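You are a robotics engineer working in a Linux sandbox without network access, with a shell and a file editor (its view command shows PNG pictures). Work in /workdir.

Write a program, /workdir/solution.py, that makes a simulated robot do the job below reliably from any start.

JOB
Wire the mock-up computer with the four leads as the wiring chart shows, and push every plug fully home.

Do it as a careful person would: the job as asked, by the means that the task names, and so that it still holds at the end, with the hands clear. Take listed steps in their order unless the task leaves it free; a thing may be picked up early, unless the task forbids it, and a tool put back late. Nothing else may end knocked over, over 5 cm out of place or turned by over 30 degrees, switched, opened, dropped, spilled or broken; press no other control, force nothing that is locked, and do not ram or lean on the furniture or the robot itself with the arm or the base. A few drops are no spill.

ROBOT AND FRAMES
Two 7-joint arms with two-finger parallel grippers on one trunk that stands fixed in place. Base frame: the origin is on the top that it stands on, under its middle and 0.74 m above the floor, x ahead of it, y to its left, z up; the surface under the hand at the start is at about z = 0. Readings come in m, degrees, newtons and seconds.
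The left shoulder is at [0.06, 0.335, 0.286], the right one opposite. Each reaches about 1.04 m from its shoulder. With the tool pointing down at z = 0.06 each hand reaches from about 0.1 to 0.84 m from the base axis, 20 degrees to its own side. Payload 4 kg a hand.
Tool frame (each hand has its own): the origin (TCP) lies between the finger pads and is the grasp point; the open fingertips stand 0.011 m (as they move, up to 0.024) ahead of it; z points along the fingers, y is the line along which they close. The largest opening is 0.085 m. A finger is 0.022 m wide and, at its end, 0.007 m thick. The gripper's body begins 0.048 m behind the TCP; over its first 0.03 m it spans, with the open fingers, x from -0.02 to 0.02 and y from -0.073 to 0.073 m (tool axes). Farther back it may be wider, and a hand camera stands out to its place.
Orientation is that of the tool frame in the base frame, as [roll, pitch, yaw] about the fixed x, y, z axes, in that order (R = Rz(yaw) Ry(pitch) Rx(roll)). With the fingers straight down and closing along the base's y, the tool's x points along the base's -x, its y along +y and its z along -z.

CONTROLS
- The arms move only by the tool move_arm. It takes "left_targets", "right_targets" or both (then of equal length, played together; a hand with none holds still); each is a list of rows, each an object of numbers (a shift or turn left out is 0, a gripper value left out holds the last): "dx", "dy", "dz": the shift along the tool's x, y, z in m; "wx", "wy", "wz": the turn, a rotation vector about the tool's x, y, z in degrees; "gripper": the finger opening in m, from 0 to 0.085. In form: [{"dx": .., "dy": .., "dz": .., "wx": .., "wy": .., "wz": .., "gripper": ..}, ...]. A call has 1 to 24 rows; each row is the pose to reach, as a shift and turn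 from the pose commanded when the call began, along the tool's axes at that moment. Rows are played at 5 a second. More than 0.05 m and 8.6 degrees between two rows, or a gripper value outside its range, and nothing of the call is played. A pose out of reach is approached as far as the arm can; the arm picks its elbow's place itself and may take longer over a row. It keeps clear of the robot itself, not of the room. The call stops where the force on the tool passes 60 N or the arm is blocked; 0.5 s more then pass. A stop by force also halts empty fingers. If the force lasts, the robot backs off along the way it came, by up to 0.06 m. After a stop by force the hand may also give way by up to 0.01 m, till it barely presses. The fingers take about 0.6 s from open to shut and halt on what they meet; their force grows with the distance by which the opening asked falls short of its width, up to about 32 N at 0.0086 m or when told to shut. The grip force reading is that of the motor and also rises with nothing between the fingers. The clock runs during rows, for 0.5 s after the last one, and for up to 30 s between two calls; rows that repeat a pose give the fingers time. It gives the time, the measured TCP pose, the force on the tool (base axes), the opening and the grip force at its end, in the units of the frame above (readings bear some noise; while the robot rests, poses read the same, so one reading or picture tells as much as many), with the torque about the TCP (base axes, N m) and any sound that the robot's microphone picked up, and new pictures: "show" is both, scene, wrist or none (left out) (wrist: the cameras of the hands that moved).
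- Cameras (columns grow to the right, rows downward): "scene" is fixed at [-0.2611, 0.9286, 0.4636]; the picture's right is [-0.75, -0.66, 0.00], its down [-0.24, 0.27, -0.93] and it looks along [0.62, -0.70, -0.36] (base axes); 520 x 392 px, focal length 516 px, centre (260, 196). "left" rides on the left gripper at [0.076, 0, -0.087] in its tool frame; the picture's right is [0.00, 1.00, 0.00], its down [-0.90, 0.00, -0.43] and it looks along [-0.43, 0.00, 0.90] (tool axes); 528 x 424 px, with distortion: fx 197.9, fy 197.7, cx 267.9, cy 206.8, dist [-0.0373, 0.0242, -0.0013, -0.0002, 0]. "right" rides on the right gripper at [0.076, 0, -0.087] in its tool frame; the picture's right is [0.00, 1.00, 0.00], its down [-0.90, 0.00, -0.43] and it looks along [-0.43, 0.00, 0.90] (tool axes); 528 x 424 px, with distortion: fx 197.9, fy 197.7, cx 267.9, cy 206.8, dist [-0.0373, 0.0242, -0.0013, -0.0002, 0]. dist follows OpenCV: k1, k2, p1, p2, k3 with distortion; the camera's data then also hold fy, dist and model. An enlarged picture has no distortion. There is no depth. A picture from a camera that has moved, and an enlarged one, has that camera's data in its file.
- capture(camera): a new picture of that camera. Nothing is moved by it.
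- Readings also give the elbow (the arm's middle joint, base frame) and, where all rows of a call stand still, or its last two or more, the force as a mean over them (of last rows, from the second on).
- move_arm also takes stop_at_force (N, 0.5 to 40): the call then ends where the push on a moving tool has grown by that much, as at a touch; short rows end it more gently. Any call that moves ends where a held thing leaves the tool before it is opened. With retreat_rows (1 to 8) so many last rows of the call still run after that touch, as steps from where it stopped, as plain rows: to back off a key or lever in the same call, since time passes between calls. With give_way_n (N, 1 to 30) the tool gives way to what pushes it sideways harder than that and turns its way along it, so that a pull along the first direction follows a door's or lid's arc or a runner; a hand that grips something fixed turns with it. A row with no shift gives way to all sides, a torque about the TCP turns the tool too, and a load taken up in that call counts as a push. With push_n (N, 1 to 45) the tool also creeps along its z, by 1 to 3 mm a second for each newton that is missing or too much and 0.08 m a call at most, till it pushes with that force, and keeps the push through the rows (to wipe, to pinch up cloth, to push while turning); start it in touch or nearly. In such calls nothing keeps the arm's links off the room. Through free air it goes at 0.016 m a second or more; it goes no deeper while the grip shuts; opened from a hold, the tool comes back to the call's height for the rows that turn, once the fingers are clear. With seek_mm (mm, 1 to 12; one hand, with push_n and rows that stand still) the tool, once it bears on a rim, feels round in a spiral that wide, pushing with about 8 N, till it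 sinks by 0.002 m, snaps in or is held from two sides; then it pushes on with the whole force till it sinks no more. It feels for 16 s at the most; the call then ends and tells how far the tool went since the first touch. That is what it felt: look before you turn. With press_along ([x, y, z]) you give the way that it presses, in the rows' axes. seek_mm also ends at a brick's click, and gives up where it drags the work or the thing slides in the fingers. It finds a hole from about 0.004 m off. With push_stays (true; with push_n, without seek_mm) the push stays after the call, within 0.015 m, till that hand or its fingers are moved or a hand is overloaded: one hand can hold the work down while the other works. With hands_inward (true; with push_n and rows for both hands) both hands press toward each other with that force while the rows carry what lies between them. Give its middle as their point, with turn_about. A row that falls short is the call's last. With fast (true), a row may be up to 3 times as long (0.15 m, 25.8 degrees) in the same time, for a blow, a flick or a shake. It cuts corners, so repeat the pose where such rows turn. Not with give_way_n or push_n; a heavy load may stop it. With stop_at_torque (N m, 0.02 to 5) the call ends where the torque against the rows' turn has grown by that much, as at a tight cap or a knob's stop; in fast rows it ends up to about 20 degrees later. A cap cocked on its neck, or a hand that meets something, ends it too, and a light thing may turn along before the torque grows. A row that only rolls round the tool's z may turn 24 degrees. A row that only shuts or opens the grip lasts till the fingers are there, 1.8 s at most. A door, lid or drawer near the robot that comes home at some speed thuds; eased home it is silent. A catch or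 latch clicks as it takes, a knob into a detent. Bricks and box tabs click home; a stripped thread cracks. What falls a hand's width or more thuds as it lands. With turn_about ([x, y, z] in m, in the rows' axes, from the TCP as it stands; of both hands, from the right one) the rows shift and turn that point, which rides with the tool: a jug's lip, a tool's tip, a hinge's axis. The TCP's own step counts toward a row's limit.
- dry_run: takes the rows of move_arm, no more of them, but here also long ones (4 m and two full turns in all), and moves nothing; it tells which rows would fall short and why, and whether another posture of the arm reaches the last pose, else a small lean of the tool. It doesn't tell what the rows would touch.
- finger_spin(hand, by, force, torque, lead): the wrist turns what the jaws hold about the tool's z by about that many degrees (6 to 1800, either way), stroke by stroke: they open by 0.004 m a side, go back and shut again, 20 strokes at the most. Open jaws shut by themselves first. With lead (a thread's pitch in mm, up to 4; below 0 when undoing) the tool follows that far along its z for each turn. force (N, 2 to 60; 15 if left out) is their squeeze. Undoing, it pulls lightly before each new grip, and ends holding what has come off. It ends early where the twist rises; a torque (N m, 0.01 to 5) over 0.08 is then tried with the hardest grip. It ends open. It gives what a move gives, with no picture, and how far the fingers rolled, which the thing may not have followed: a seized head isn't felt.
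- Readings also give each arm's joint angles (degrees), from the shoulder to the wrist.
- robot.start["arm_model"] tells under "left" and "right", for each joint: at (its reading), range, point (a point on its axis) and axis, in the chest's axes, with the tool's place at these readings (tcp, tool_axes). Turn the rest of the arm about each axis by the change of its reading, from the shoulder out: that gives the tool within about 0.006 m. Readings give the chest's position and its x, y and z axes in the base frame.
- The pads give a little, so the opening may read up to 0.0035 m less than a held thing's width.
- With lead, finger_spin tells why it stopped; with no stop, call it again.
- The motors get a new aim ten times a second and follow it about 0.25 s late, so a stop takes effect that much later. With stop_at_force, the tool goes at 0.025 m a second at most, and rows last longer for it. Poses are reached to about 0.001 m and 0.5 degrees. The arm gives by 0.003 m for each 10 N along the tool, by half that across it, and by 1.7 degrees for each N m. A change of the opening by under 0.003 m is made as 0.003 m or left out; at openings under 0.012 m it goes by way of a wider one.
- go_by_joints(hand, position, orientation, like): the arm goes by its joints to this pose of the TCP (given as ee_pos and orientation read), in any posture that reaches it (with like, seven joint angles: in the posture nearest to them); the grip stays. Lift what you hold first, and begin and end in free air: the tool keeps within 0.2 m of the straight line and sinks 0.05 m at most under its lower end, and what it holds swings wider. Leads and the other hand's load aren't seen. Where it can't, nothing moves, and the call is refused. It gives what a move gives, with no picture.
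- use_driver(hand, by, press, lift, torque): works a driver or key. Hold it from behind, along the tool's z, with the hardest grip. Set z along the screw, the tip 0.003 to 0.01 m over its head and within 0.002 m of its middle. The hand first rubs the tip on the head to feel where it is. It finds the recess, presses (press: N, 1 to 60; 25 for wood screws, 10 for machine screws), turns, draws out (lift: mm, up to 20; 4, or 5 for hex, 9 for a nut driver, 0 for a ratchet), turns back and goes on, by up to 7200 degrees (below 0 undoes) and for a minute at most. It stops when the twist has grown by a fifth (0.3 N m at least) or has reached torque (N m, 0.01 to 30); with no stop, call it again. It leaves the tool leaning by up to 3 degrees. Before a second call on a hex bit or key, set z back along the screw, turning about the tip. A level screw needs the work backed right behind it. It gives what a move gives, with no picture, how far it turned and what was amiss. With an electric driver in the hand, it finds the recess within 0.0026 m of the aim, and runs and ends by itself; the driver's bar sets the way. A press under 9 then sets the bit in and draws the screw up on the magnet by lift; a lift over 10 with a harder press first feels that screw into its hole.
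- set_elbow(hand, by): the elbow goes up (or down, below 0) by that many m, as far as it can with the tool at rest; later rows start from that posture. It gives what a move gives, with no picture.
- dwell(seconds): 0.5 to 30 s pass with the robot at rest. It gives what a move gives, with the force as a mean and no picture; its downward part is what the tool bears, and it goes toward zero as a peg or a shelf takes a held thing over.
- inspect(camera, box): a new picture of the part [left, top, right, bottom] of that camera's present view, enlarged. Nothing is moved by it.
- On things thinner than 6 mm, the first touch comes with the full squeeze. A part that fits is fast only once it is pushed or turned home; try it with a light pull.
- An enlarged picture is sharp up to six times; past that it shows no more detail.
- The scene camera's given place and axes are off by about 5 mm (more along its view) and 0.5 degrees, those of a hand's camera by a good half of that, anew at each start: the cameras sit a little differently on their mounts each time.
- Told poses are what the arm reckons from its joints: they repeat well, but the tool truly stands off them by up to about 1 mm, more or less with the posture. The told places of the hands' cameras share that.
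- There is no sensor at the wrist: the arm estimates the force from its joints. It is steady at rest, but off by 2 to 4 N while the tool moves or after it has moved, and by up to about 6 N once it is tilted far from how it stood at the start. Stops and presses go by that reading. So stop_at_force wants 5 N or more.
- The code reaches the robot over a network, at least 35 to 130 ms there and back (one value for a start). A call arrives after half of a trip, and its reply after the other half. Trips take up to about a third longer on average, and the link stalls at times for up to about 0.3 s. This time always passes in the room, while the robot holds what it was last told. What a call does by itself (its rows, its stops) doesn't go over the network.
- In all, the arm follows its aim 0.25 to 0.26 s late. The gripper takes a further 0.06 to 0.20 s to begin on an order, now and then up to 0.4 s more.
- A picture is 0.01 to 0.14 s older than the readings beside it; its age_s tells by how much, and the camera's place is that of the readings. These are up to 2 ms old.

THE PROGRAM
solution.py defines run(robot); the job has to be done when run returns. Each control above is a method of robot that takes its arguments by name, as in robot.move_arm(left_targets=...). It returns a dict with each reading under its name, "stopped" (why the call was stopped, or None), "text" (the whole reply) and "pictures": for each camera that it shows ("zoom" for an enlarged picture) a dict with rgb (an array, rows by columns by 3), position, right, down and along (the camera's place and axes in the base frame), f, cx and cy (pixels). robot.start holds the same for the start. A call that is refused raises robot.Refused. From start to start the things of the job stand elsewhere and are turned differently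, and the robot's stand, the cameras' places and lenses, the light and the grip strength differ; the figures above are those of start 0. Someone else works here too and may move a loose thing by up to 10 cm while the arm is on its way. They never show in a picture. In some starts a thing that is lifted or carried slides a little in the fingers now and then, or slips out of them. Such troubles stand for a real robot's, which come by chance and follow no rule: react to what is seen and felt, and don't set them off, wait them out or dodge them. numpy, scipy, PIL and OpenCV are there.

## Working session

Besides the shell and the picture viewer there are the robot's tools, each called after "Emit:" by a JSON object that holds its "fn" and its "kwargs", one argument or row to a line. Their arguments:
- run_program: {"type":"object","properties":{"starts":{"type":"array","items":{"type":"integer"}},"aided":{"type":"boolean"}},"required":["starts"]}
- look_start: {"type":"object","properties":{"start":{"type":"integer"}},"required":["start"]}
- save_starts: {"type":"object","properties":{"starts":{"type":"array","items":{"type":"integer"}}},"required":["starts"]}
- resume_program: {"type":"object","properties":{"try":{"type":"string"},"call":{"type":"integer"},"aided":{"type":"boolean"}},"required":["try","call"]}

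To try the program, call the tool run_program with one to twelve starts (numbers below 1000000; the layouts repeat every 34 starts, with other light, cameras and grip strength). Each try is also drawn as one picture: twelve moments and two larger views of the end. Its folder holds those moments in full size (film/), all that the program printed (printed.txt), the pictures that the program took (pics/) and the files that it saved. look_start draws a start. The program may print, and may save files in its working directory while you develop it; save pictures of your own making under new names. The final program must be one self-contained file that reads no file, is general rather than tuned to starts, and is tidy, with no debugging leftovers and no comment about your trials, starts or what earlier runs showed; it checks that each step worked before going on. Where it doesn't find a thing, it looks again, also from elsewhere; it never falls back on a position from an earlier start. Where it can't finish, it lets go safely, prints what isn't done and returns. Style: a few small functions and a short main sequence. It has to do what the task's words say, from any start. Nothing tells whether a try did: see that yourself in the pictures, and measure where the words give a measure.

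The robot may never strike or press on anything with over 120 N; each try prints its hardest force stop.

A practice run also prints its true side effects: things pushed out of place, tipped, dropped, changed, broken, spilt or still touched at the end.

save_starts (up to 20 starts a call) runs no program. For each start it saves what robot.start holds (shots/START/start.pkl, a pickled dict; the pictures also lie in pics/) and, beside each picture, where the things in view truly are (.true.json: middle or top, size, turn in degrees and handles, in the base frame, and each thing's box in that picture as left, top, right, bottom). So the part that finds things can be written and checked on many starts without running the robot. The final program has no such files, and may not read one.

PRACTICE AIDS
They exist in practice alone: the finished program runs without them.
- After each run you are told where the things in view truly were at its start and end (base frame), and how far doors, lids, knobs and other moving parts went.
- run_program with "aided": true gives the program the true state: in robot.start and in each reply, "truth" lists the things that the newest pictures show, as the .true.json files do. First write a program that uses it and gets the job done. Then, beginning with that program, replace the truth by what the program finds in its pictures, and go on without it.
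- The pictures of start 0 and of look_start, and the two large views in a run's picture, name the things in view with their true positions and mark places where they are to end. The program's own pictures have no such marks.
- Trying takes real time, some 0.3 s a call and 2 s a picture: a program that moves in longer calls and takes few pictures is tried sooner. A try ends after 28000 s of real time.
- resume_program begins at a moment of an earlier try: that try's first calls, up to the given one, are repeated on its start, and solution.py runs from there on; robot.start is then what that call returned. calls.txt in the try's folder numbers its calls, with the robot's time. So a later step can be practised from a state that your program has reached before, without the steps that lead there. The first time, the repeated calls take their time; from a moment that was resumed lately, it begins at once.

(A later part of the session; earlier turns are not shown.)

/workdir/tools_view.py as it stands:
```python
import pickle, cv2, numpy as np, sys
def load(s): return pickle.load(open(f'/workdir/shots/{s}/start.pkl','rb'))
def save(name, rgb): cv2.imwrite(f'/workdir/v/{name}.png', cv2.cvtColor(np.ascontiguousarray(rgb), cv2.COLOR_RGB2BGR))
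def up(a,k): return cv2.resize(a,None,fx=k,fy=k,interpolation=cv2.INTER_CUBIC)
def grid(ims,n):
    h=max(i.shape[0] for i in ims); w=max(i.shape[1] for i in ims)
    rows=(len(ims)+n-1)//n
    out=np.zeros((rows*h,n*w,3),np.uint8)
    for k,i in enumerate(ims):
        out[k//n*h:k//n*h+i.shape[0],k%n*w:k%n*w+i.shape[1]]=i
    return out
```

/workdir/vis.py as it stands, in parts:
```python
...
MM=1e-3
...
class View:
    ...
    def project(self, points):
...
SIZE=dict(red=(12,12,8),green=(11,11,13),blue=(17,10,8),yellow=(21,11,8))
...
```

View /workdir/v/a.png

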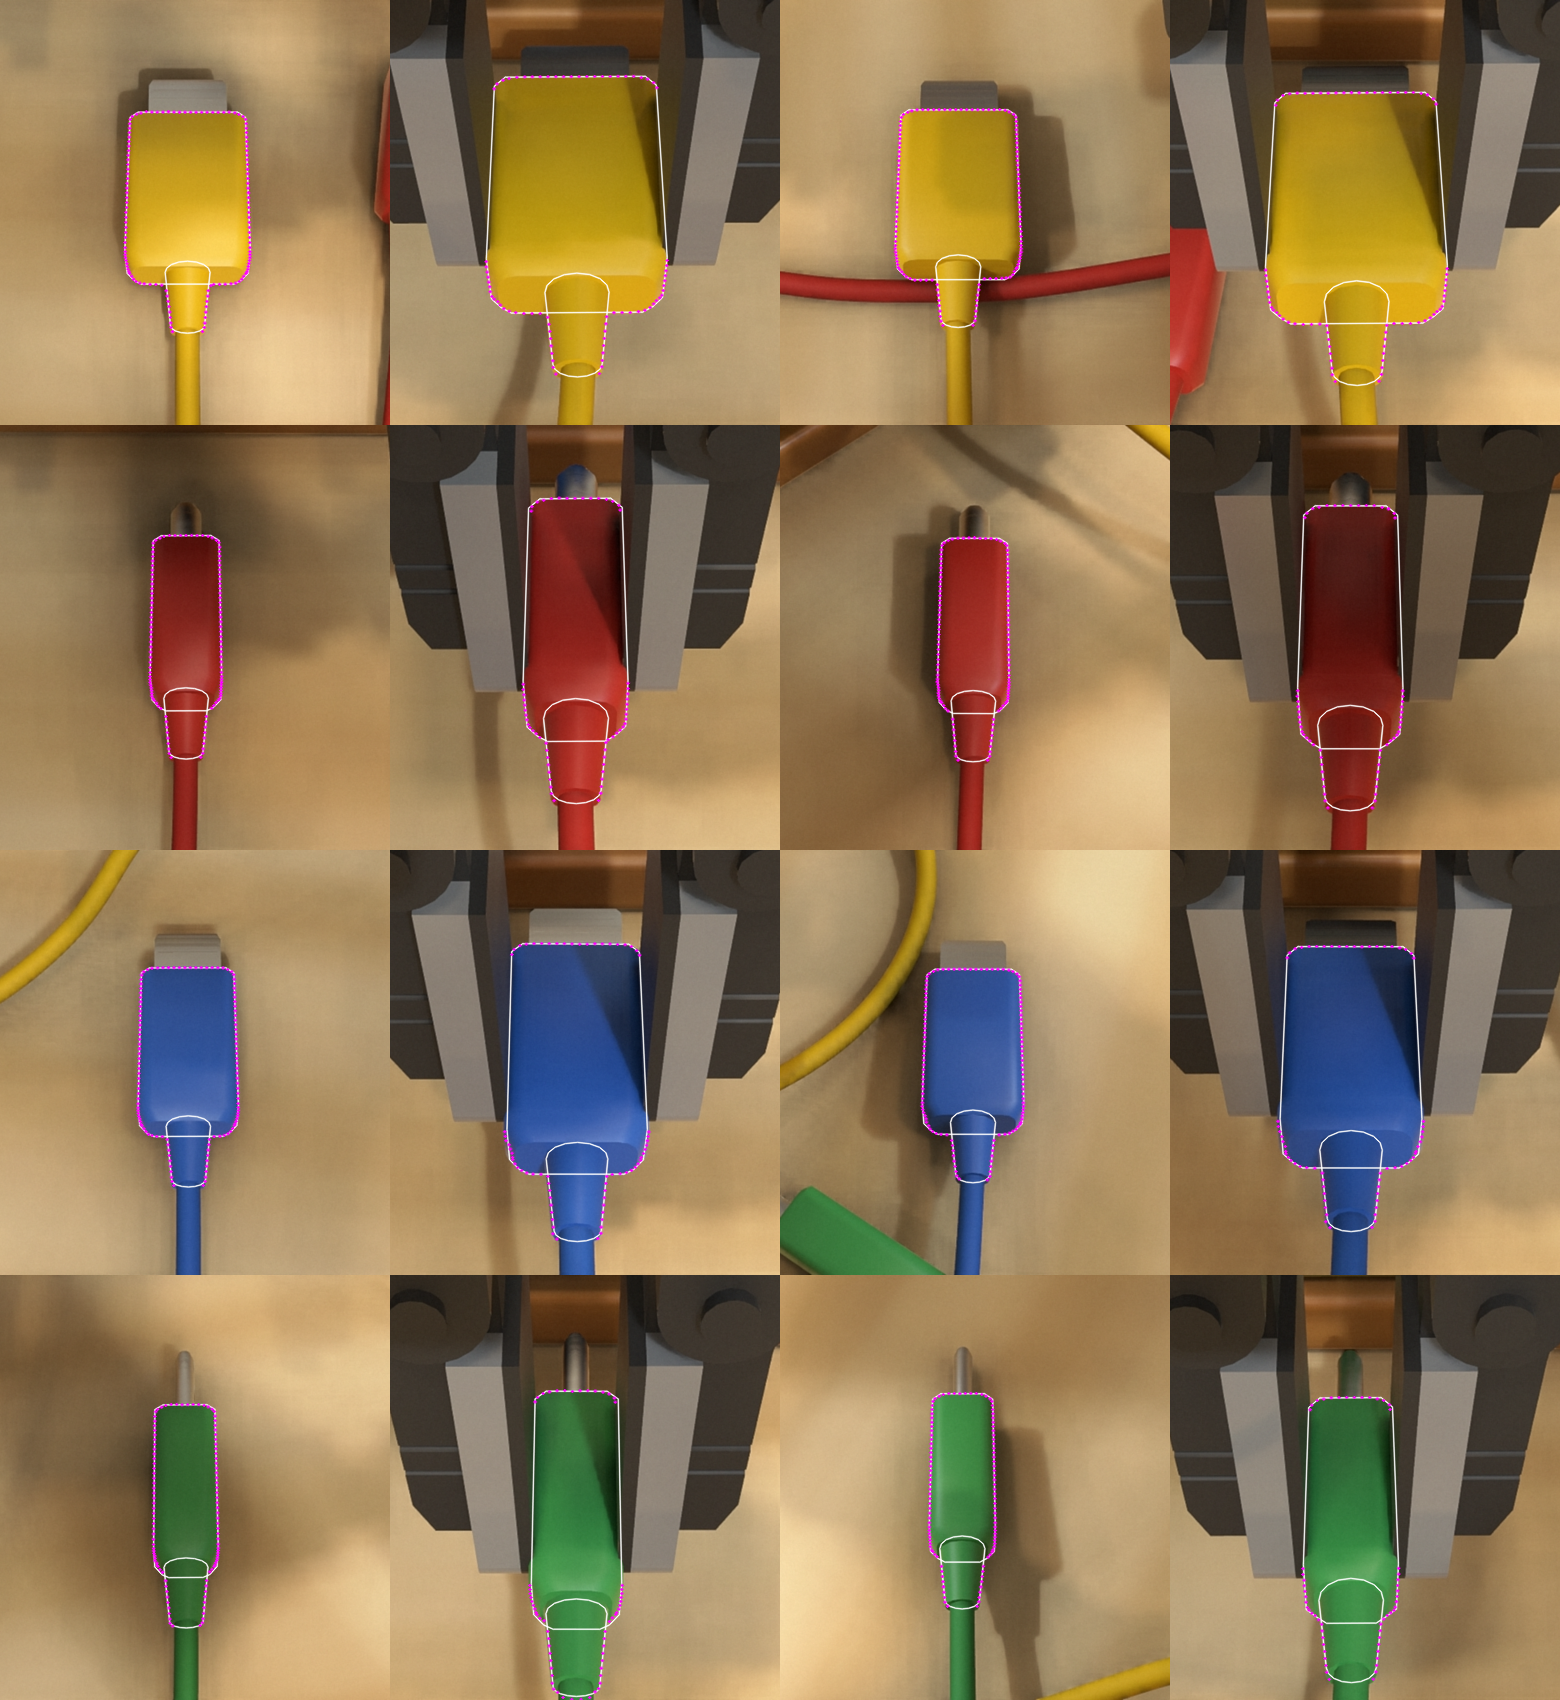

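```bash
cd /workdir && ls && cat probe_lib.py && cat vis.py && cat t2.py
```

```text
colstat.py
geo.py
kin.py
pics
probe_lib.py
runs
shots
solution.py
start0
t1.py
t2.py
tools_view.py
tr.py
v
vis.py
import numpy as np, pickle
from scipy.spatial.transform import Rotation as Rot

def pose(r, hand):
    return np.array(r[hand+'_ee_pos']), Rot.from_euler('xyz', r[hand+'_orientation'], degrees=True)

def down(yaw=0., lean=0.):
    return Rot.from_euler('z', yaw, degrees=True)*Rot.from_euler('y', 180-lean, degrees=True)

LOG = []
class Arm:
    def __init__(s, robot, hand):
        s.robot, s.hand = robot, hand
        s.p, s.R = pose(robot.start, hand)
    def report(s, r, p, R):
        q, Q = pose(r, s.hand); h = s.hand
        print(h, p.round(4), 'err', ((q-p)*1000).round(1), (R.inv()*Q).as_rotvec(degrees=True).round(1), (r['stopped'] or '')[:70], r['time'], 'F', r[h+'_ft_force'], 'w', r[h+'_gripper_width'], r[h+'_grasp_force'], np.round(r[h+'_joint angles']).astype(int), [l for l in r['text'].split('\n') if l.startswith('heard')])
        s.last = r
        s.p, s.R = p, R
        if r['stopped'] or np.linalg.norm(q-p) > .005: s.p, s.R = q, Q
    def joints(s, p, R, like=None):
        kw = dict(like=like) if like else {}
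        r = s.robot.go_by_joints(hand=s.hand, position=list(map(float, p)), orientation=R.as_euler('xyz', degrees=True).tolist(), **kw)
        s.report(r, np.array(p), R)
    def go(s, p, R=None, grip=None, show=None, step=.035, hold=1, **kw):
        p = np.array(p, float); R = s.R if R is None else R
        d = s.R.inv().apply(p-s.p); w = (s.R.inv()*R).as_rotvec(degrees=True)
        n = int(max(1, np.ceil(np.linalg.norm(d)/step), np.ceil(np.linalg.norm(w)/7)))
        n = min(n, 24-hold)
        rows = [dict(zip(('dx','dy','dz','wx','wy','wz'), map(float, np.r_[d, w]*(i+1)/n))) for i in range(n)]
        rows += [dict(rows[-1]) for _ in range(hold)]
        if grip is not None:
            for r in rows: r['gripper'] = grip
        if show: kw['show'] = show
        r = s.robot.move_arm(**{s.hand+'_targets': rows}, **kw)
        s.report(r, p, R)
        if show: s.pic = r['pictures'][s.hand]; LOG.append(('wide', r))
        return r
    def zoom(s, P, w, tag):
        u, v = proj(s.pic, P)
        u = np.clip(u, w, 528-w); v = np.clip(v, w*.8, 424-w*.8)
        z = s.robot.inspect(camera=s.hand, box=[int(u-w), int(v-w*.8), int(u+w), int(v+w*.8)])
        z['ref'] = {k: v for k, v in s.last.items() if k != 'pictures'}
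        LOG.append((tag, z))
        return z

def proj(c, P):
    d = np.array(P)-c['position']
    z = d@c['along']
    return np.array([c['cx']+c['f']*(d@c['right'])/z, c['cy']+c['f']*(d@c['down'])/z])
import cv2
import numpy as np
from scipy.optimize import least_squares
from scipy.spatial.transform import Rotation as Rot
MM=1e-3
X,Y,Z=np.eye(3)
class View:
    def __init__(self, picture, mount=np.zeros(6)):
        self.picture = picture
        axes = np.array([picture['right'], picture['down'], picture['along']], float)
        self.centre = np.array(picture['position']) + mount[:3] @ axes
        self.axes = Rot.from_rotvec(mount[3:]).as_matrix() @ axes
    def project(self, points):
        pic = self.picture
        x, y, z = np.moveaxis((np.asarray(points) - self.centre) @ self.axes.T, -1, 0)
        x, y = x / z, y / z
        k1, k2, p1, p2, k3 = pic.get('dist', np.zeros(5))
        r2 = x * x + y * y
        gain = 1 + r2 * (k1 + r2 * (k2 + r2 * k3))
        u = x * gain + 2 * p1 * x * y + p2 * (r2 + 2 * x * x)
        v = y * gain + 2 * p2 * x * y + p1 * (r2 + 2 * y * y)
        return np.stack([pic['cx'] + pic['f'] * u, pic['cy'] + pic.get('fy', pic['f']) * v], -1)
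def sample(image, px):
    px=px.astype(np.float32)
    return cv2.remap(image, px[...,0], px[...,1], cv2.INTER_LINEAR)
def plane(o,a,b,ra,rb,step):
    s=np.arange(-round(ra/step),round(ra/step)+1)*step; t=np.arange(-round(rb/step),round(rb/step)+1)*step
    return o+s[:,None,None]*a+t[None,:,None]*b
HOLE=dict(red=(6.3,6.3),green=(4.3,4.3),blue=(12.8,5.3),yellow=(14.8,5.3))
COL=dict(OUT='red',POWER='red',DATA='blue',USB='blue',VIDEO='yellow',MON='yellow',SOUND='green',SPK='green')
def find_socket(view,S,R,hole,reach=5*MM,rim=.7):
    step=.1*MM; w,h=np.array(hole)*MM/2
    p=plane(np.zeros(3),Z,Y,h+MM,w+MM,step); y,z=np.abs(p[...,1]),np.abs(p[...,2])
    d=(np.hypot(y,z)-w if w==h else np.maximum(y-w,z-h))/MM
    t=cv2.GaussianBlur(((d>0)&(d<rim)).astype(np.float32),(0,0),1.2); m=((d>-1.5)&(d<rim)).astype(np.float32)
    P=plane(S,Z,R.apply(Y),h+MM+reach,w+MM+reach,step)
    im=sample(view.picture['rgb'].astype(np.float32).mean(2),view.project(P))
    sc=np.nan_to_num(cv2.matchTemplate(im,t,cv2.TM_CCOEFF_NORMED,mask=m),posinf=0,neginf=0)
    i,j=np.unravel_index(sc.argmax(),sc.shape)
    wt=np.clip(sc-(sc.max()-.1),0,None); ii,jj=np.indices(sc.shape); wt*=np.hypot(ii-i,jj-j)<6
    i,j=(wt*ii).sum()/wt.sum(),(wt*jj).sum()/wt.sum()
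    return S+(i*step-reach)*Z+(j*step-reach)*R.apply(Y), sc.max()

HOLE=dict(red=(6.55,6.55),green=(4.5,4.5),blue=(13.2,5.7),yellow=(15.2,5.7))
SIZE=dict(red=(12,12,8),green=(11,11,13),blue=(17,10,8),yellow=(21,11,8))
SHAPE=dict(L=30.,c=1.5,t=2.,s=1.3,r0=3.8,r1=2.8,rl=10.,dw=0.,dh=0.,c2=1.2)
def plug_parts(colour,sh=SHAPE):
    w,h,_=SIZE[colour]; w=w+sh['dw']; h=h+sh['dh']
    def octagon(x,a,b,c):
        return [(x,sy*(a-dy),sz*(b-c+dy)) for sy in (1,-1) for sz in (1,-1) for dy in (0,c)]
    def circle(x,r):
        return [(x,r*np.cos(a),r*np.sin(a)) for a in np.arange(16)*np.pi/8]
    L=sh['L']
    body=octagon(0,w/2,h/2,sh['c'])+octagon(-L+sh['t'],w/2,h/2,sh['c'])+octagon(-L,w/2-sh['s'],h/2-sh['s'],sh['c2'])
    relief=circle(-L,sh['r0'])+circle(-L-sh['rl'],sh['r1'])
    return np.array(body)*MM,np.array(relief)*MM
AXIS=dict(red=(1,-1,0),green=(-1,1,0),blue=(-.5,-.5,1),yellow=(0,1,-1))
def tint(view,colour,wood):
    return cv2.GaussianBlur(view.picture['rgb'].astype(np.float32),(0,0),.8)/np.float32(wood)@np.float32(AXIS[colour])
def classes(rgb,wood):
    n=np.log((rgb.astype(np.float32)+4)/np.float32(wood))
    u,v=n[...,1]-n[...,0],n[...,2]-n[...,1]
    return dict(red=(u<-.35)&(v>.6*u+.1)&(v>-.35),green=(u>.35)&(v<.3*u-.02),blue=(v>.5)&(u>.25),yellow=(v<-.28)&(u>.2*v-.08)&(u<.25))
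def outline(view,parts,p,R,spacing=1*MM):
    hulls=[];out=[]
    for part in parts:
        px=view.project(p+R.apply(part)).astype(np.float32)
        idx=cv2.convexHull(px,returnPoints=False)[:,0]
        hulls.append((part[idx],px[idx]))
    for k,(V,px) in enumerate(hulls):
        other=hulls[1-k][1]
        for a,b,pa,pb in zip(V,np.roll(V,-1,0),px,np.roll(px,-1,0)):
            n=max(1,int(round(np.linalg.norm(b-a)/spacing)))
            d=(pb-pa)/(np.linalg.norm(pb-pa)+1e-9)
            for f in (np.arange(n)+.5)/n:
                if cv2.pointPolygonTest(other,tuple(map(float,pa+f*(pb-pa))),True)<-1.5:
                    out.append(np.r_[a+f*(b-a),d[1],-d[0]])
    out=np.array(out)
    return out[:,:3],out[:,3:]
def edges(view,image,mask,pts,normals,reach):
    px=view.project(pts)
    s=np.arange(-reach-3,reach+3.01,.5)
    line=px[:,None]+s[:,None]*normals[:,None]
    val=sample(image,line); m=sample(mask,line)
    drop=val[:,:-4]-val[:,4:]
    drop=drop[:,4:-4]*(m[:,:-12]>.5)*(m[:,12:]<.5); s=s[6:-6]
    k=(drop*(1-.4*np.abs(s)/reach)).argmax(1); peak=drop[np.arange(len(k)),k]
    wt=np.clip(drop-.5*peak[:,None],0,None)*(np.abs(s-s[k,None])<=2)
    ok=peak>0
    off=(wt@s)/(wt.sum(1)+1e-9)
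    return px+off[:,None]*normals,ok
def fit_plug(views,colour,wood,p,R,sigma,held=False,sh=SHAPE,reaches=(3,1.5,.7,.5),debug=None):
    parts=plug_parts(colour,sh)
    ims=[(v,tint(v,colour,wood),classes(cv2.GaussianBlur(v.picture['rgb'],(0,0),.8),wood)[colour].astype(np.float32)) for v in views]
    sigma=np.r_[np.array(sigma[:3])*MM,np.radians(sigma[3:])]
    mid=np.array([-.015,0,0])
    def moved(d):
        Q=R*Rot.from_rotvec(d[3:]*sigma[3:])
        return p+R.apply(d[:3]*sigma[:3]+mid)-Q.apply(mid),Q
    d=np.zeros(6)
    for reach in reaches:
        obs=[];total=0
        q,Q=moved(d)
        for v,im,mask in ims:
            scale=v.picture['f']*MM/((q-v.centre)@v.axes[2])
            pts,nr=outline(v,parts,q,Q)
            if held:
                keep=(pts[:,0]>-1.5*MM)|(pts[:,0]<-27.5*MM); pts,nr=pts[keep],nr[keep]
            px,ok=edges(v,im,mask,q+Q.apply(pts),nr,reach*scale)
            obs.append((v,pts[ok],nr[ok],px[ok],scale)); total+=len(ok)
        def miss(d):
            q,Q=moved(d)
            return np.concatenate([((v.project(q+Q.apply(pts))-px)*nr).sum(1)/sc for v,pts,nr,px,sc in obs])
        def res(d):
            e=miss(d)/(.2*reach)
            return np.r_[np.sign(e)*np.sqrt(np.log1p(e*e))*1.,d]
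        d=least_squares(res,d,method='lm',diff_step=1e-3,max_nfev=200).x
    e=miss(d)
    if debug is not None: debug.append(obs)
    return (*moved(d),(np.abs(e)<.3).sum()/total,e)
from vis import *
import pickle,time
from tools_view import save,grid
np.set_printoptions(precision=2,suppress=True,linewidth=200)
def tpose(t,colour):
    R=Rot.from_euler('zy',[0,0])*Rot.from_euler('z',t['yaw']+90,degrees=True)*Rot.from_euler('y',90-t['tilt'],degrees=True)
    return np.array(t['centre'])+R.apply([t['size'][2]/2-SIZE[colour][2]*MM,0,0]),R
def draw(v,obs,q,Q,colour):
    im=v.picture['rgb'].copy()
    for part in plug_parts(colour):
        h=cv2.convexHull(v.project(q+Q.apply(part)).astype(np.float32))
        cv2.polylines(im,[(h*16).astype(np.int32)],True,(255,255,255),1,cv2.LINE_AA,4)
    for u in obs[3]: cv2.circle(im,tuple((u*16).astype(int)),16,(255,0,255),-1,cv2.LINE_AA,4)
    return im[::-1,::-1]
if __name__=='__main__':
  ims=[]
  for s,y,wood in ((0,.385,(1,.77,.51)),(12,.035,(1,.82,.57))):
    L=pickle.load(open('runs/007_start%d/log.pkl'%s,'rb'))
    for tag,r in L:
        if tag.split()[0] in('hover','held','grip'):
            colour=tag.split()[1]; v=View(r['pictures']['zoom'])
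            T=[t for t in r['ref']['truth'] if colour in t['name'] and 'plug' in t['name']]
            t=min(T,key=lambda t:np.linalg.norm(np.array(t['centre'])-r['ref']['left_ee_pos']))
            p,R=tpose(t,colour); dbg=[]
            t0=time.time()
            q,Q,g,e=fit_plug([v],colour,wood,p,R,[3,3,3,1,5,3],held=not tag.startswith('hover'),debug=dbg)
            print(s,tag,t['tilt'],(q-p)*1000,(R.inv()*Q).as_rotvec(degrees=True),round(g,2),np.median(np.abs(e)).round(3),round(time.time()-t0,2))
            if s==12 and not tag.startswith('grip'): ims.append(draw(v,dbg[0][0],q,Q,colour)[:,70:460])
  save('a',grid(ims[:16],4))
```

```bash
cd /workdir && cat solution.py | sed -n '60,250p'; cat tools_view.py tr.py geo.py t1.py; ls runs; nproc; free -g
```

```text
    T = robot.start['truth']
    t = [t for t in T if 'chart' in t['name']][0]
    rig = Rot.from_euler('z', t['yaw']+90, degrees=True); ryaw = t['yaw']+90
    O = np.array(t['centre'])*[1, 1, 0]+rig.apply([-.178, 0, 0])
    L, Rt = Arm(robot, 'left'), Arm(robot, 'right')
    Rt.go([.3, -.3, .45]) if O[1] > .2 else Rt.joints([.25, -.5, .4], down(-40))
    V = O+[-.085, 0, .21]
    L.joints(V, down(), like=[-45, 20, -45, 120, -145, -50, -20])
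    L.go(V, show='wrist')
    for k, y in SOCK.items():
        S = O+rig.apply([0, y, .035])
        yaw = dict(USB=25, VIDEO=-25).get(k, 0)
        L.go(S+down(yaw).apply([.045, 0, -.05]), down(yaw), show='wrist'); L.zoom(S, 44, 'socket '+k)
    for colour, sock, side in PLAN:
        print('==', colour, sock)
        r = L.go(V, down(), grip=.085, show='wrist')
        LOG[-1] = ('over', r)
        ps = [t for t in r['truth'] if 'plug' in t['name']]
        print([(t['name'][:3], t['centre'], t['yaw'], t['tilt'], t['foot_top_z']) for t in ps if t['centre'][2] < .03])
        ps = [t for t in ps if colour in t['name'] and not (t['centre'][2] > .03 and t['centre'][0] > O[0]-.035)]
        if not ps: continue
        t = min(ps, key=lambda t: side*t['centre'][1])
        P = np.array(t['centre']); yaw = t['yaw']+90; w, h, ln = t['size']
        yaw = (yaw+180) % 360-180
        ax = Rot.from_euler('z', yaw, degrees=True).apply([1, 0, 0])
        front = P+ax*(ln/2-(.013 if colour == 'green' else .008))
        for lean in range(0, 21, 2):
            R = down(yaw, -lean)
            G = front-ax*(.015+.029*np.tan(np.radians(lean)))
            G[2] = P[2]-h/2+.003+.011*np.sin(np.radians(lean)); G = G-R.apply([0, 0, .024])
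            if np.linalg.norm(G-R.apply([0, 0, .31])-[.06, .335, .286]) > .262: break
        L.go(G+[0, 0, .06], R, grip=.05, show='wrist'); L.zoom(P, 50, 'hover '+colour)
        L.go(G+[0, 0, .02], grip=w+.008, hold=3)
        r = L.go(G, stop_at_force=8, step=.005)
        r = L.go(L.p, grip=0, hold=4, show='wrist'); L.zoom(P, 50, 'grip '+colour)
        tip = R.inv().apply(P+ax*ln/2-L.p)
        r = L.go(L.p+[0, 0, .07])
        S = O+rig.apply([0, SOCK[sock], .035]); R = down(ryaw, -lean); n = rig.apply([1, 0, 0])
        A = S-R.apply(tip)
        L.go(A-n*.035+[0, 0, .04], R)
        r = L.go(A-n*.035, R, show='wrist'); L.zoom(S-n*.058, 50, 'held '+colour)
        if abs(r['left_gripper_width']-w) > .003: print('lost'); continue
        L.go(A-n*.008, R, show='wrist'); L.zoom(S-n*.01, 44, 'front '+colour)
        r = L.go(A+n*.006, R, stop_at_force=6, step=.002)
        print('depth', ((pose(r, 'left')[0]-A)*1000).round(1))
        r = robot.move_arm(left_targets=[{}]*4, push_n=25, seek_mm=4, press_along=R.inv().apply(n).tolist())
        print([l for l in r['text'].split('\n') if l.startswith(('heard', 'the left', 'stopped', 'left_mean', 'left_ori', 'time'))]); L.p, L.R = pose(r, 'left')
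        print('depth', ((L.p-A)*1000).round(1))
        L.go(L.p, grip=w+.008, hold=3)
        L.go(L.p+[-.005, 0, .04], show='wrist'); L.zoom(S-n*.02, 50, 'after '+colour)
        print([(t['centre'], t['yaw'], t['tilt']) for t in L.last['truth'] if 'plug' in t['name'] and colour in t['name']])
    r = L.go(V, down(), grip=.085, show='wrist'); LOG[-1] = ('over', r)
import pickle, cv2, numpy as np, sys
def load(s): return pickle.load(open(f'/workdir/shots/{s}/start.pkl','rb'))
def save(name, rgb): cv2.imwrite(f'/workdir/v/{name}.png', cv2.cvtColor(np.ascontiguousarray(rgb), cv2.COLOR_RGB2BGR))
def up(a,k): return cv2.resize(a,None,fx=k,fy=k,interpolation=cv2.INTER_CUBIC)
def grid(ims,n):
    h=max(i.shape[0] for i in ims); w=max(i.shape[1] for i in ims)
    rows=(len(ims)+n-1)//n
    out=np.zeros((rows*h,n*w,3),np.uint8)
    for k,i in enumerate(ims):
        out[k//n*h:k//n*h+i.shape[0],k%n*w:k%n*w+i.shape[1]]=i
    return out
import json,glob
def truth(s):
    out={}
    for f in glob.glob(f'/workdir/shots/{s}/pics/*.true.json'):
        for t in json.load(open(f))['things']:
            out[(t['name'],tuple(t['centre']))]=t
    return list(out.values())
if __name__=='__main__':
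  from tools_view import *
  for s in range(17):
    T=truth(s); S=load(s)
    print(s,S['left_ee_pos'],S['right_ee_pos'],[ (t['centre'],t['yaw']) for t in T if 'chart' in t['name']], 'chest',S['chest position'], 'sh', S['arm_model']['left']['point'][1])
    for c in ['yellow','red','green','blue']:
        print('    ',c,[(t['centre'],t['yaw'],t['tilt']) for t in T if 'plug' in t['name'] and c in t['name']])
    names=set(t['name'] for t in T)
  print(names)
import numpy as np, cv2
def project(c,P):
    P=np.asarray(P,float); d=P-c['position']
    z=d@c['along']; x=d@c['right']/z; y=d@c['down']/z
    if c.get('dist') is not None:
        k1,k2,p1,p2,k3=c['dist']; r2=x*x+y*y; g=1+r2*(k1+r2*(k2+r2*k3))
        x,y=x*g+2*p1*x*y+p2*(r2+2*x*x), y*g+p1*(r2+2*y*y)+2*p2*x*y
    return np.stack([c['cx']+c['f']*x,c['cy']+c.get('fy',c['f'])*y],-1)
def rectify(c,o,a,b,na,nb,dc=0):
    # pixel (i,j) -> o + j*a + i*b
    j,i=np.meshgrid(np.arange(na),np.arange(nb))
    P=np.asarray(o)+j[...,None]*np.asarray(a)+i[...,None]*np.asarray(b)
    uv=project(c,P).astype(np.float32)
    return cv2.remap(c['rgb'],uv[...,0],uv[...,1],cv2.INTER_CUBIC)
from vis import *
import pickle
np.set_printoptions(precision=2,suppress=True,linewidth=200)
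SOCK = dict(OUT=.245, DATA=.179, POWER=.107, USB=.069, VIDEO=.031, SOUND=-.045, MON=-.158, SPK=-.278)
order=['MON','VIDEO','OUT','POWER','DATA','USB','SOUND','SPK']
for s,y in ((0,.385),(12,.035)):
    L=pickle.load(open('runs/007_start%d/log.pkl'%s,'rb'))
    obs=[(t.split()[1],r) for t,r in L if t.startswith('socket')]+list(zip(order,[r for t,r in L if t.startswith('front')]))
    for k,r in obs:
        v=View(r['pictures']['zoom']); S=np.array([.42,y+SOCK[k],.035])
        P,sc=find_socket(v,S,Rot.identity(),HOLE[COL[k]])
        print(s,k,(P-S)*1000,round(sc,2),[round(float(find_socket(v,S,Rot.identity(),np.array(HOLE[COL[k]])+d)[1]),2) for d in (-.4,-.2,.2,.4)])
002_start1
004_start0
005_start0
006_start0
007_start0
007_start12
2
               total        used        free      shared  buff/cache   available
Mem:               3           0           3           0           0           3
Swap:              0           0           0
```

View /workdir/start0/pics/000_scene.png

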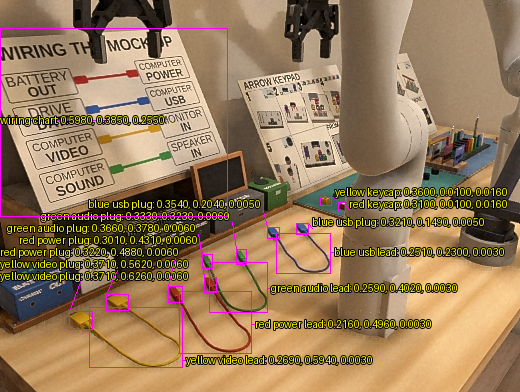

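View /workdir/v/a.png

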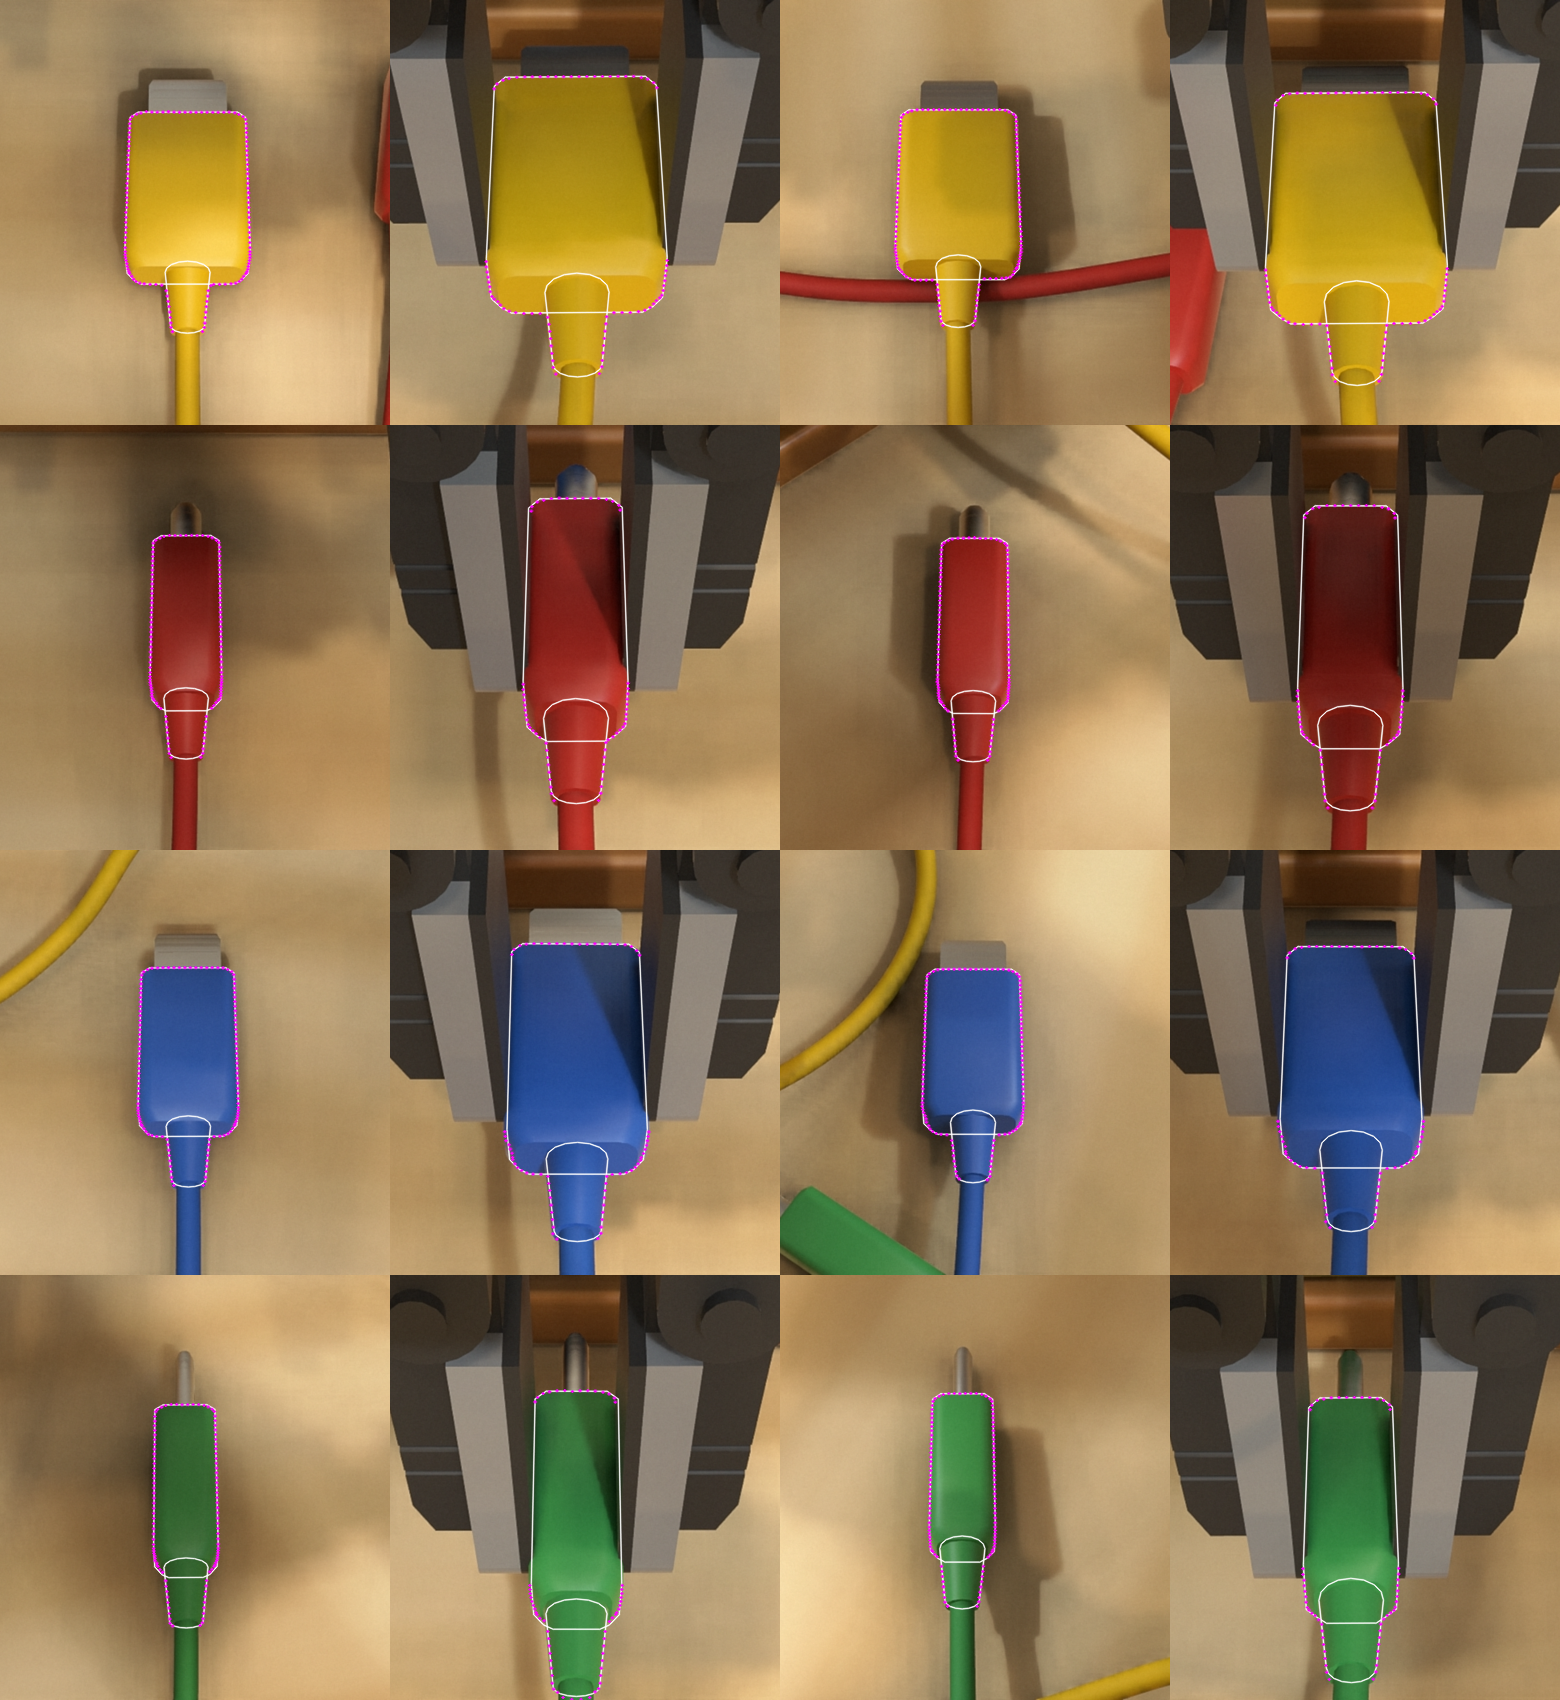

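```bash
cd /workdir && cat > hand.py <<'EOF'
FLIPPED = [-45, 20, -45, 120, -145, -50, -20]
LOG = []
def turn(axis, degrees):
    return Rot.from_euler(axis, degrees, degrees=True)
def down(yaw=0., lean=0.):
    return turn('z', yaw) * turn('y', 180 - lean)
class Hand:
    def __init__(self, robot):
        self.robot = robot
        self.note(robot.start)
        self.aim, self.aim_turn = self.place, self.turn
        self.lens = {k: v for k, v in robot.start['pictures']['left'].items() if k != 'rgb'}
        back = self.turn.inv()
        self.eye = back.apply(self.lens['position'] - self.place)
        self.eye_axes = back.apply([self.lens[k] for k in ('right', 'down', 'along')])
        self.mount = np.zeros(6)
    def note(self, reply):
        self.reply = reply
        self.place = np.array(reply['left_ee_pos'])
        self.turn = Rot.from_euler('xyz', reply['left_orientation'], degrees=True)
        self.force = np.array(reply['left_ft_force'])
        self.width = reply['left_gripper_width']
        self.heard = [l for l in reply['text'].split('\n') if l.startswith('heard')]
    def swing(self, place, R):
        self.note(self.robot.go_by_joints(hand='left', position=list(place), orientation=R.as_euler('xyz', degrees=True).tolist(), like=FLIPPED))
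        self.aim, self.aim_turn = self.place, self.turn
    def move(self, place, R=None, grip=None, step=.04, hold=1, loaded=False, **options):
        R = self.aim_turn if R is None else R
        back = self.aim_turn.inv()
        whole = np.r_[back.apply(place - self.aim), (back * R).as_rotvec(degrees=True)]
        count = int(max(np.linalg.norm(whole[:3]) / step, np.linalg.norm(whole[3:]) / 8)) + 1
        count = min(count, 24 - hold)
        rows = [dict(zip(('dx', 'dy', 'dz', 'wx', 'wy', 'wz'), (whole * min(1, (i + 1) / count)).tolist())) for i in range(count + hold)]
        if grip is not None:
            rows[0]['gripper'] = grip
        self.note(self.robot.move_arm(left_targets=rows, **options))
        self.aim, self.aim_turn = np.array(place), R
        if self.reply['stopped'] or (not loaded and np.linalg.norm(self.place - place) > .005):
            print('!!', self.reply['stopped'], (self.place-place).round(4))
            self.aim, self.aim_turn = self.place, self.turn
            return False
        return True
    def view(self):
        right, dn, along = self.turn.apply(self.eye_axes)
        return View(dict(self.lens, position=self.place + self.turn.apply(self.eye), right=right, down=dn, along=along), self.mount)
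    def zoom(self, point, half=44, tag=''):
        size = np.array([half, .8 * half])
        middle = np.clip(self.view().project(point), size, [528, 424] - size)
        box = np.r_[middle - size, middle + size].round().astype(int).tolist()
        z = self.robot.inspect(camera='left', box=box)
        z['ref'] = {k: v for k, v in self.reply.items() if k != 'pictures'}
        LOG.append((tag, z))
        return View(z['pictures']['zoom'], self.mount)
EOF
cat > e1.py <<'EOF'
import pickle
np.set_printoptions(precision=2,suppress=True,linewidth=200)
SOCK = dict(OUT=.244, DATA=.177, POWER=.107, USB=.069, VIDEO=.031, SOUND=-.045, MON=-.157, SPK=-.277)
def tpose(t,colour):
    R=turn('z',t['yaw']+90)*turn('y',90-t['tilt'])
    return np.array(t['centre'])+R.apply([t['size'][2]/2-SIZE[colour][2]*MM,0,0]),R
def run(robot):
    try: main(robot)
    finally: pickle.dump(LOG, open('log.pkl','wb'))
def main(robot):
    t = [t for t in robot.start['truth'] if 'chart' in t['name']][0]
    ryaw = t['yaw']+90; rig = turn('z', ryaw)
    O = np.array(t['centre'])*[1, 1, 0]+rig.apply([-.178, 0, 0])
    robot.go_by_joints(hand='right', position=[.25,-.5,.4], orientation=down(-40).as_euler('xyz',degrees=True).tolist())
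    H = Hand(robot)
    V = O+[-.085, 0, .21]
    H.swing(V+[0,0,.1], down())
    H.move(V, down(), show='wrist'); LOG.append(('over', H.reply)); T = H.reply['truth']
    for k, y in SOCK.items():
        S = O+rig.apply([0, y, .035])
        for yaw, back, up in ((-35, .045, .06), (35, .045, .06), (0, .10, .05)):
            R = down(yaw, 0)
            H.move(S+R.apply([back, 0, -up]), R, grip=.085); H.zoom(S, 44, 'socket '+k)
    for colour in ('yellow','red','green','blue'):
        t = max([t for t in T if 'plug' in t['name'] and colour in t['name']], key=lambda t: (t['tilt'], t['centre'][0]))
        p, Q = tpose(t, colour); yaw = t['yaw']+90; mid = p+Q.apply([-.017,0,0])
        print(colour, t)
        for dy, back, up in ((0,0,.06), (0,-.07,.06), (0,.06,.05), (70,0,.05), (70,.05,.04), (-70,0,.05), (-70,.05,.04), (35,0,.04), (-35,0,.04)):
            R = down(yaw+dy)
            H.move(mid+R.apply([back, 0, -up]), R); z=H.zoom(mid, 50, 'plug '+colour); LOG[-1][1]['t']=t
EOF
cat vis.py hand.py e1.py > solution.py; python -c "
import pickle
s=pickle.load(open('shots/12/start.pkl','rb')); print({k:(v if k!='rgb' else 0) for k,v in s['pictures']['left'].items()}); print(s['left_ee_pos'], s['left_orientation'])"
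```

```text
{'position': array([0.3369, 0.2005, 0.4308]), 'right': array([ 1.e-03,  1.e+00, -4.e-04]), 'down': array([ 9.026e-01, -7.000e-04,  4.303e-01]), 'along': array([ 4.303e-01, -8.000e-04, -9.026e-01]), 'f': 197.9, 'cx': 267.9, 'cy': 206.8, 'fy': 197.7, 'dist': array([-0.0373,  0.0242, -0.0013, -0.0002,  0.    ]), 'model': 'radial', 'age_s': 0.091, 'rgb': 0}
[0.414, 0.1998, 0.3446] [-180.0, 0.1, 179.9]
```

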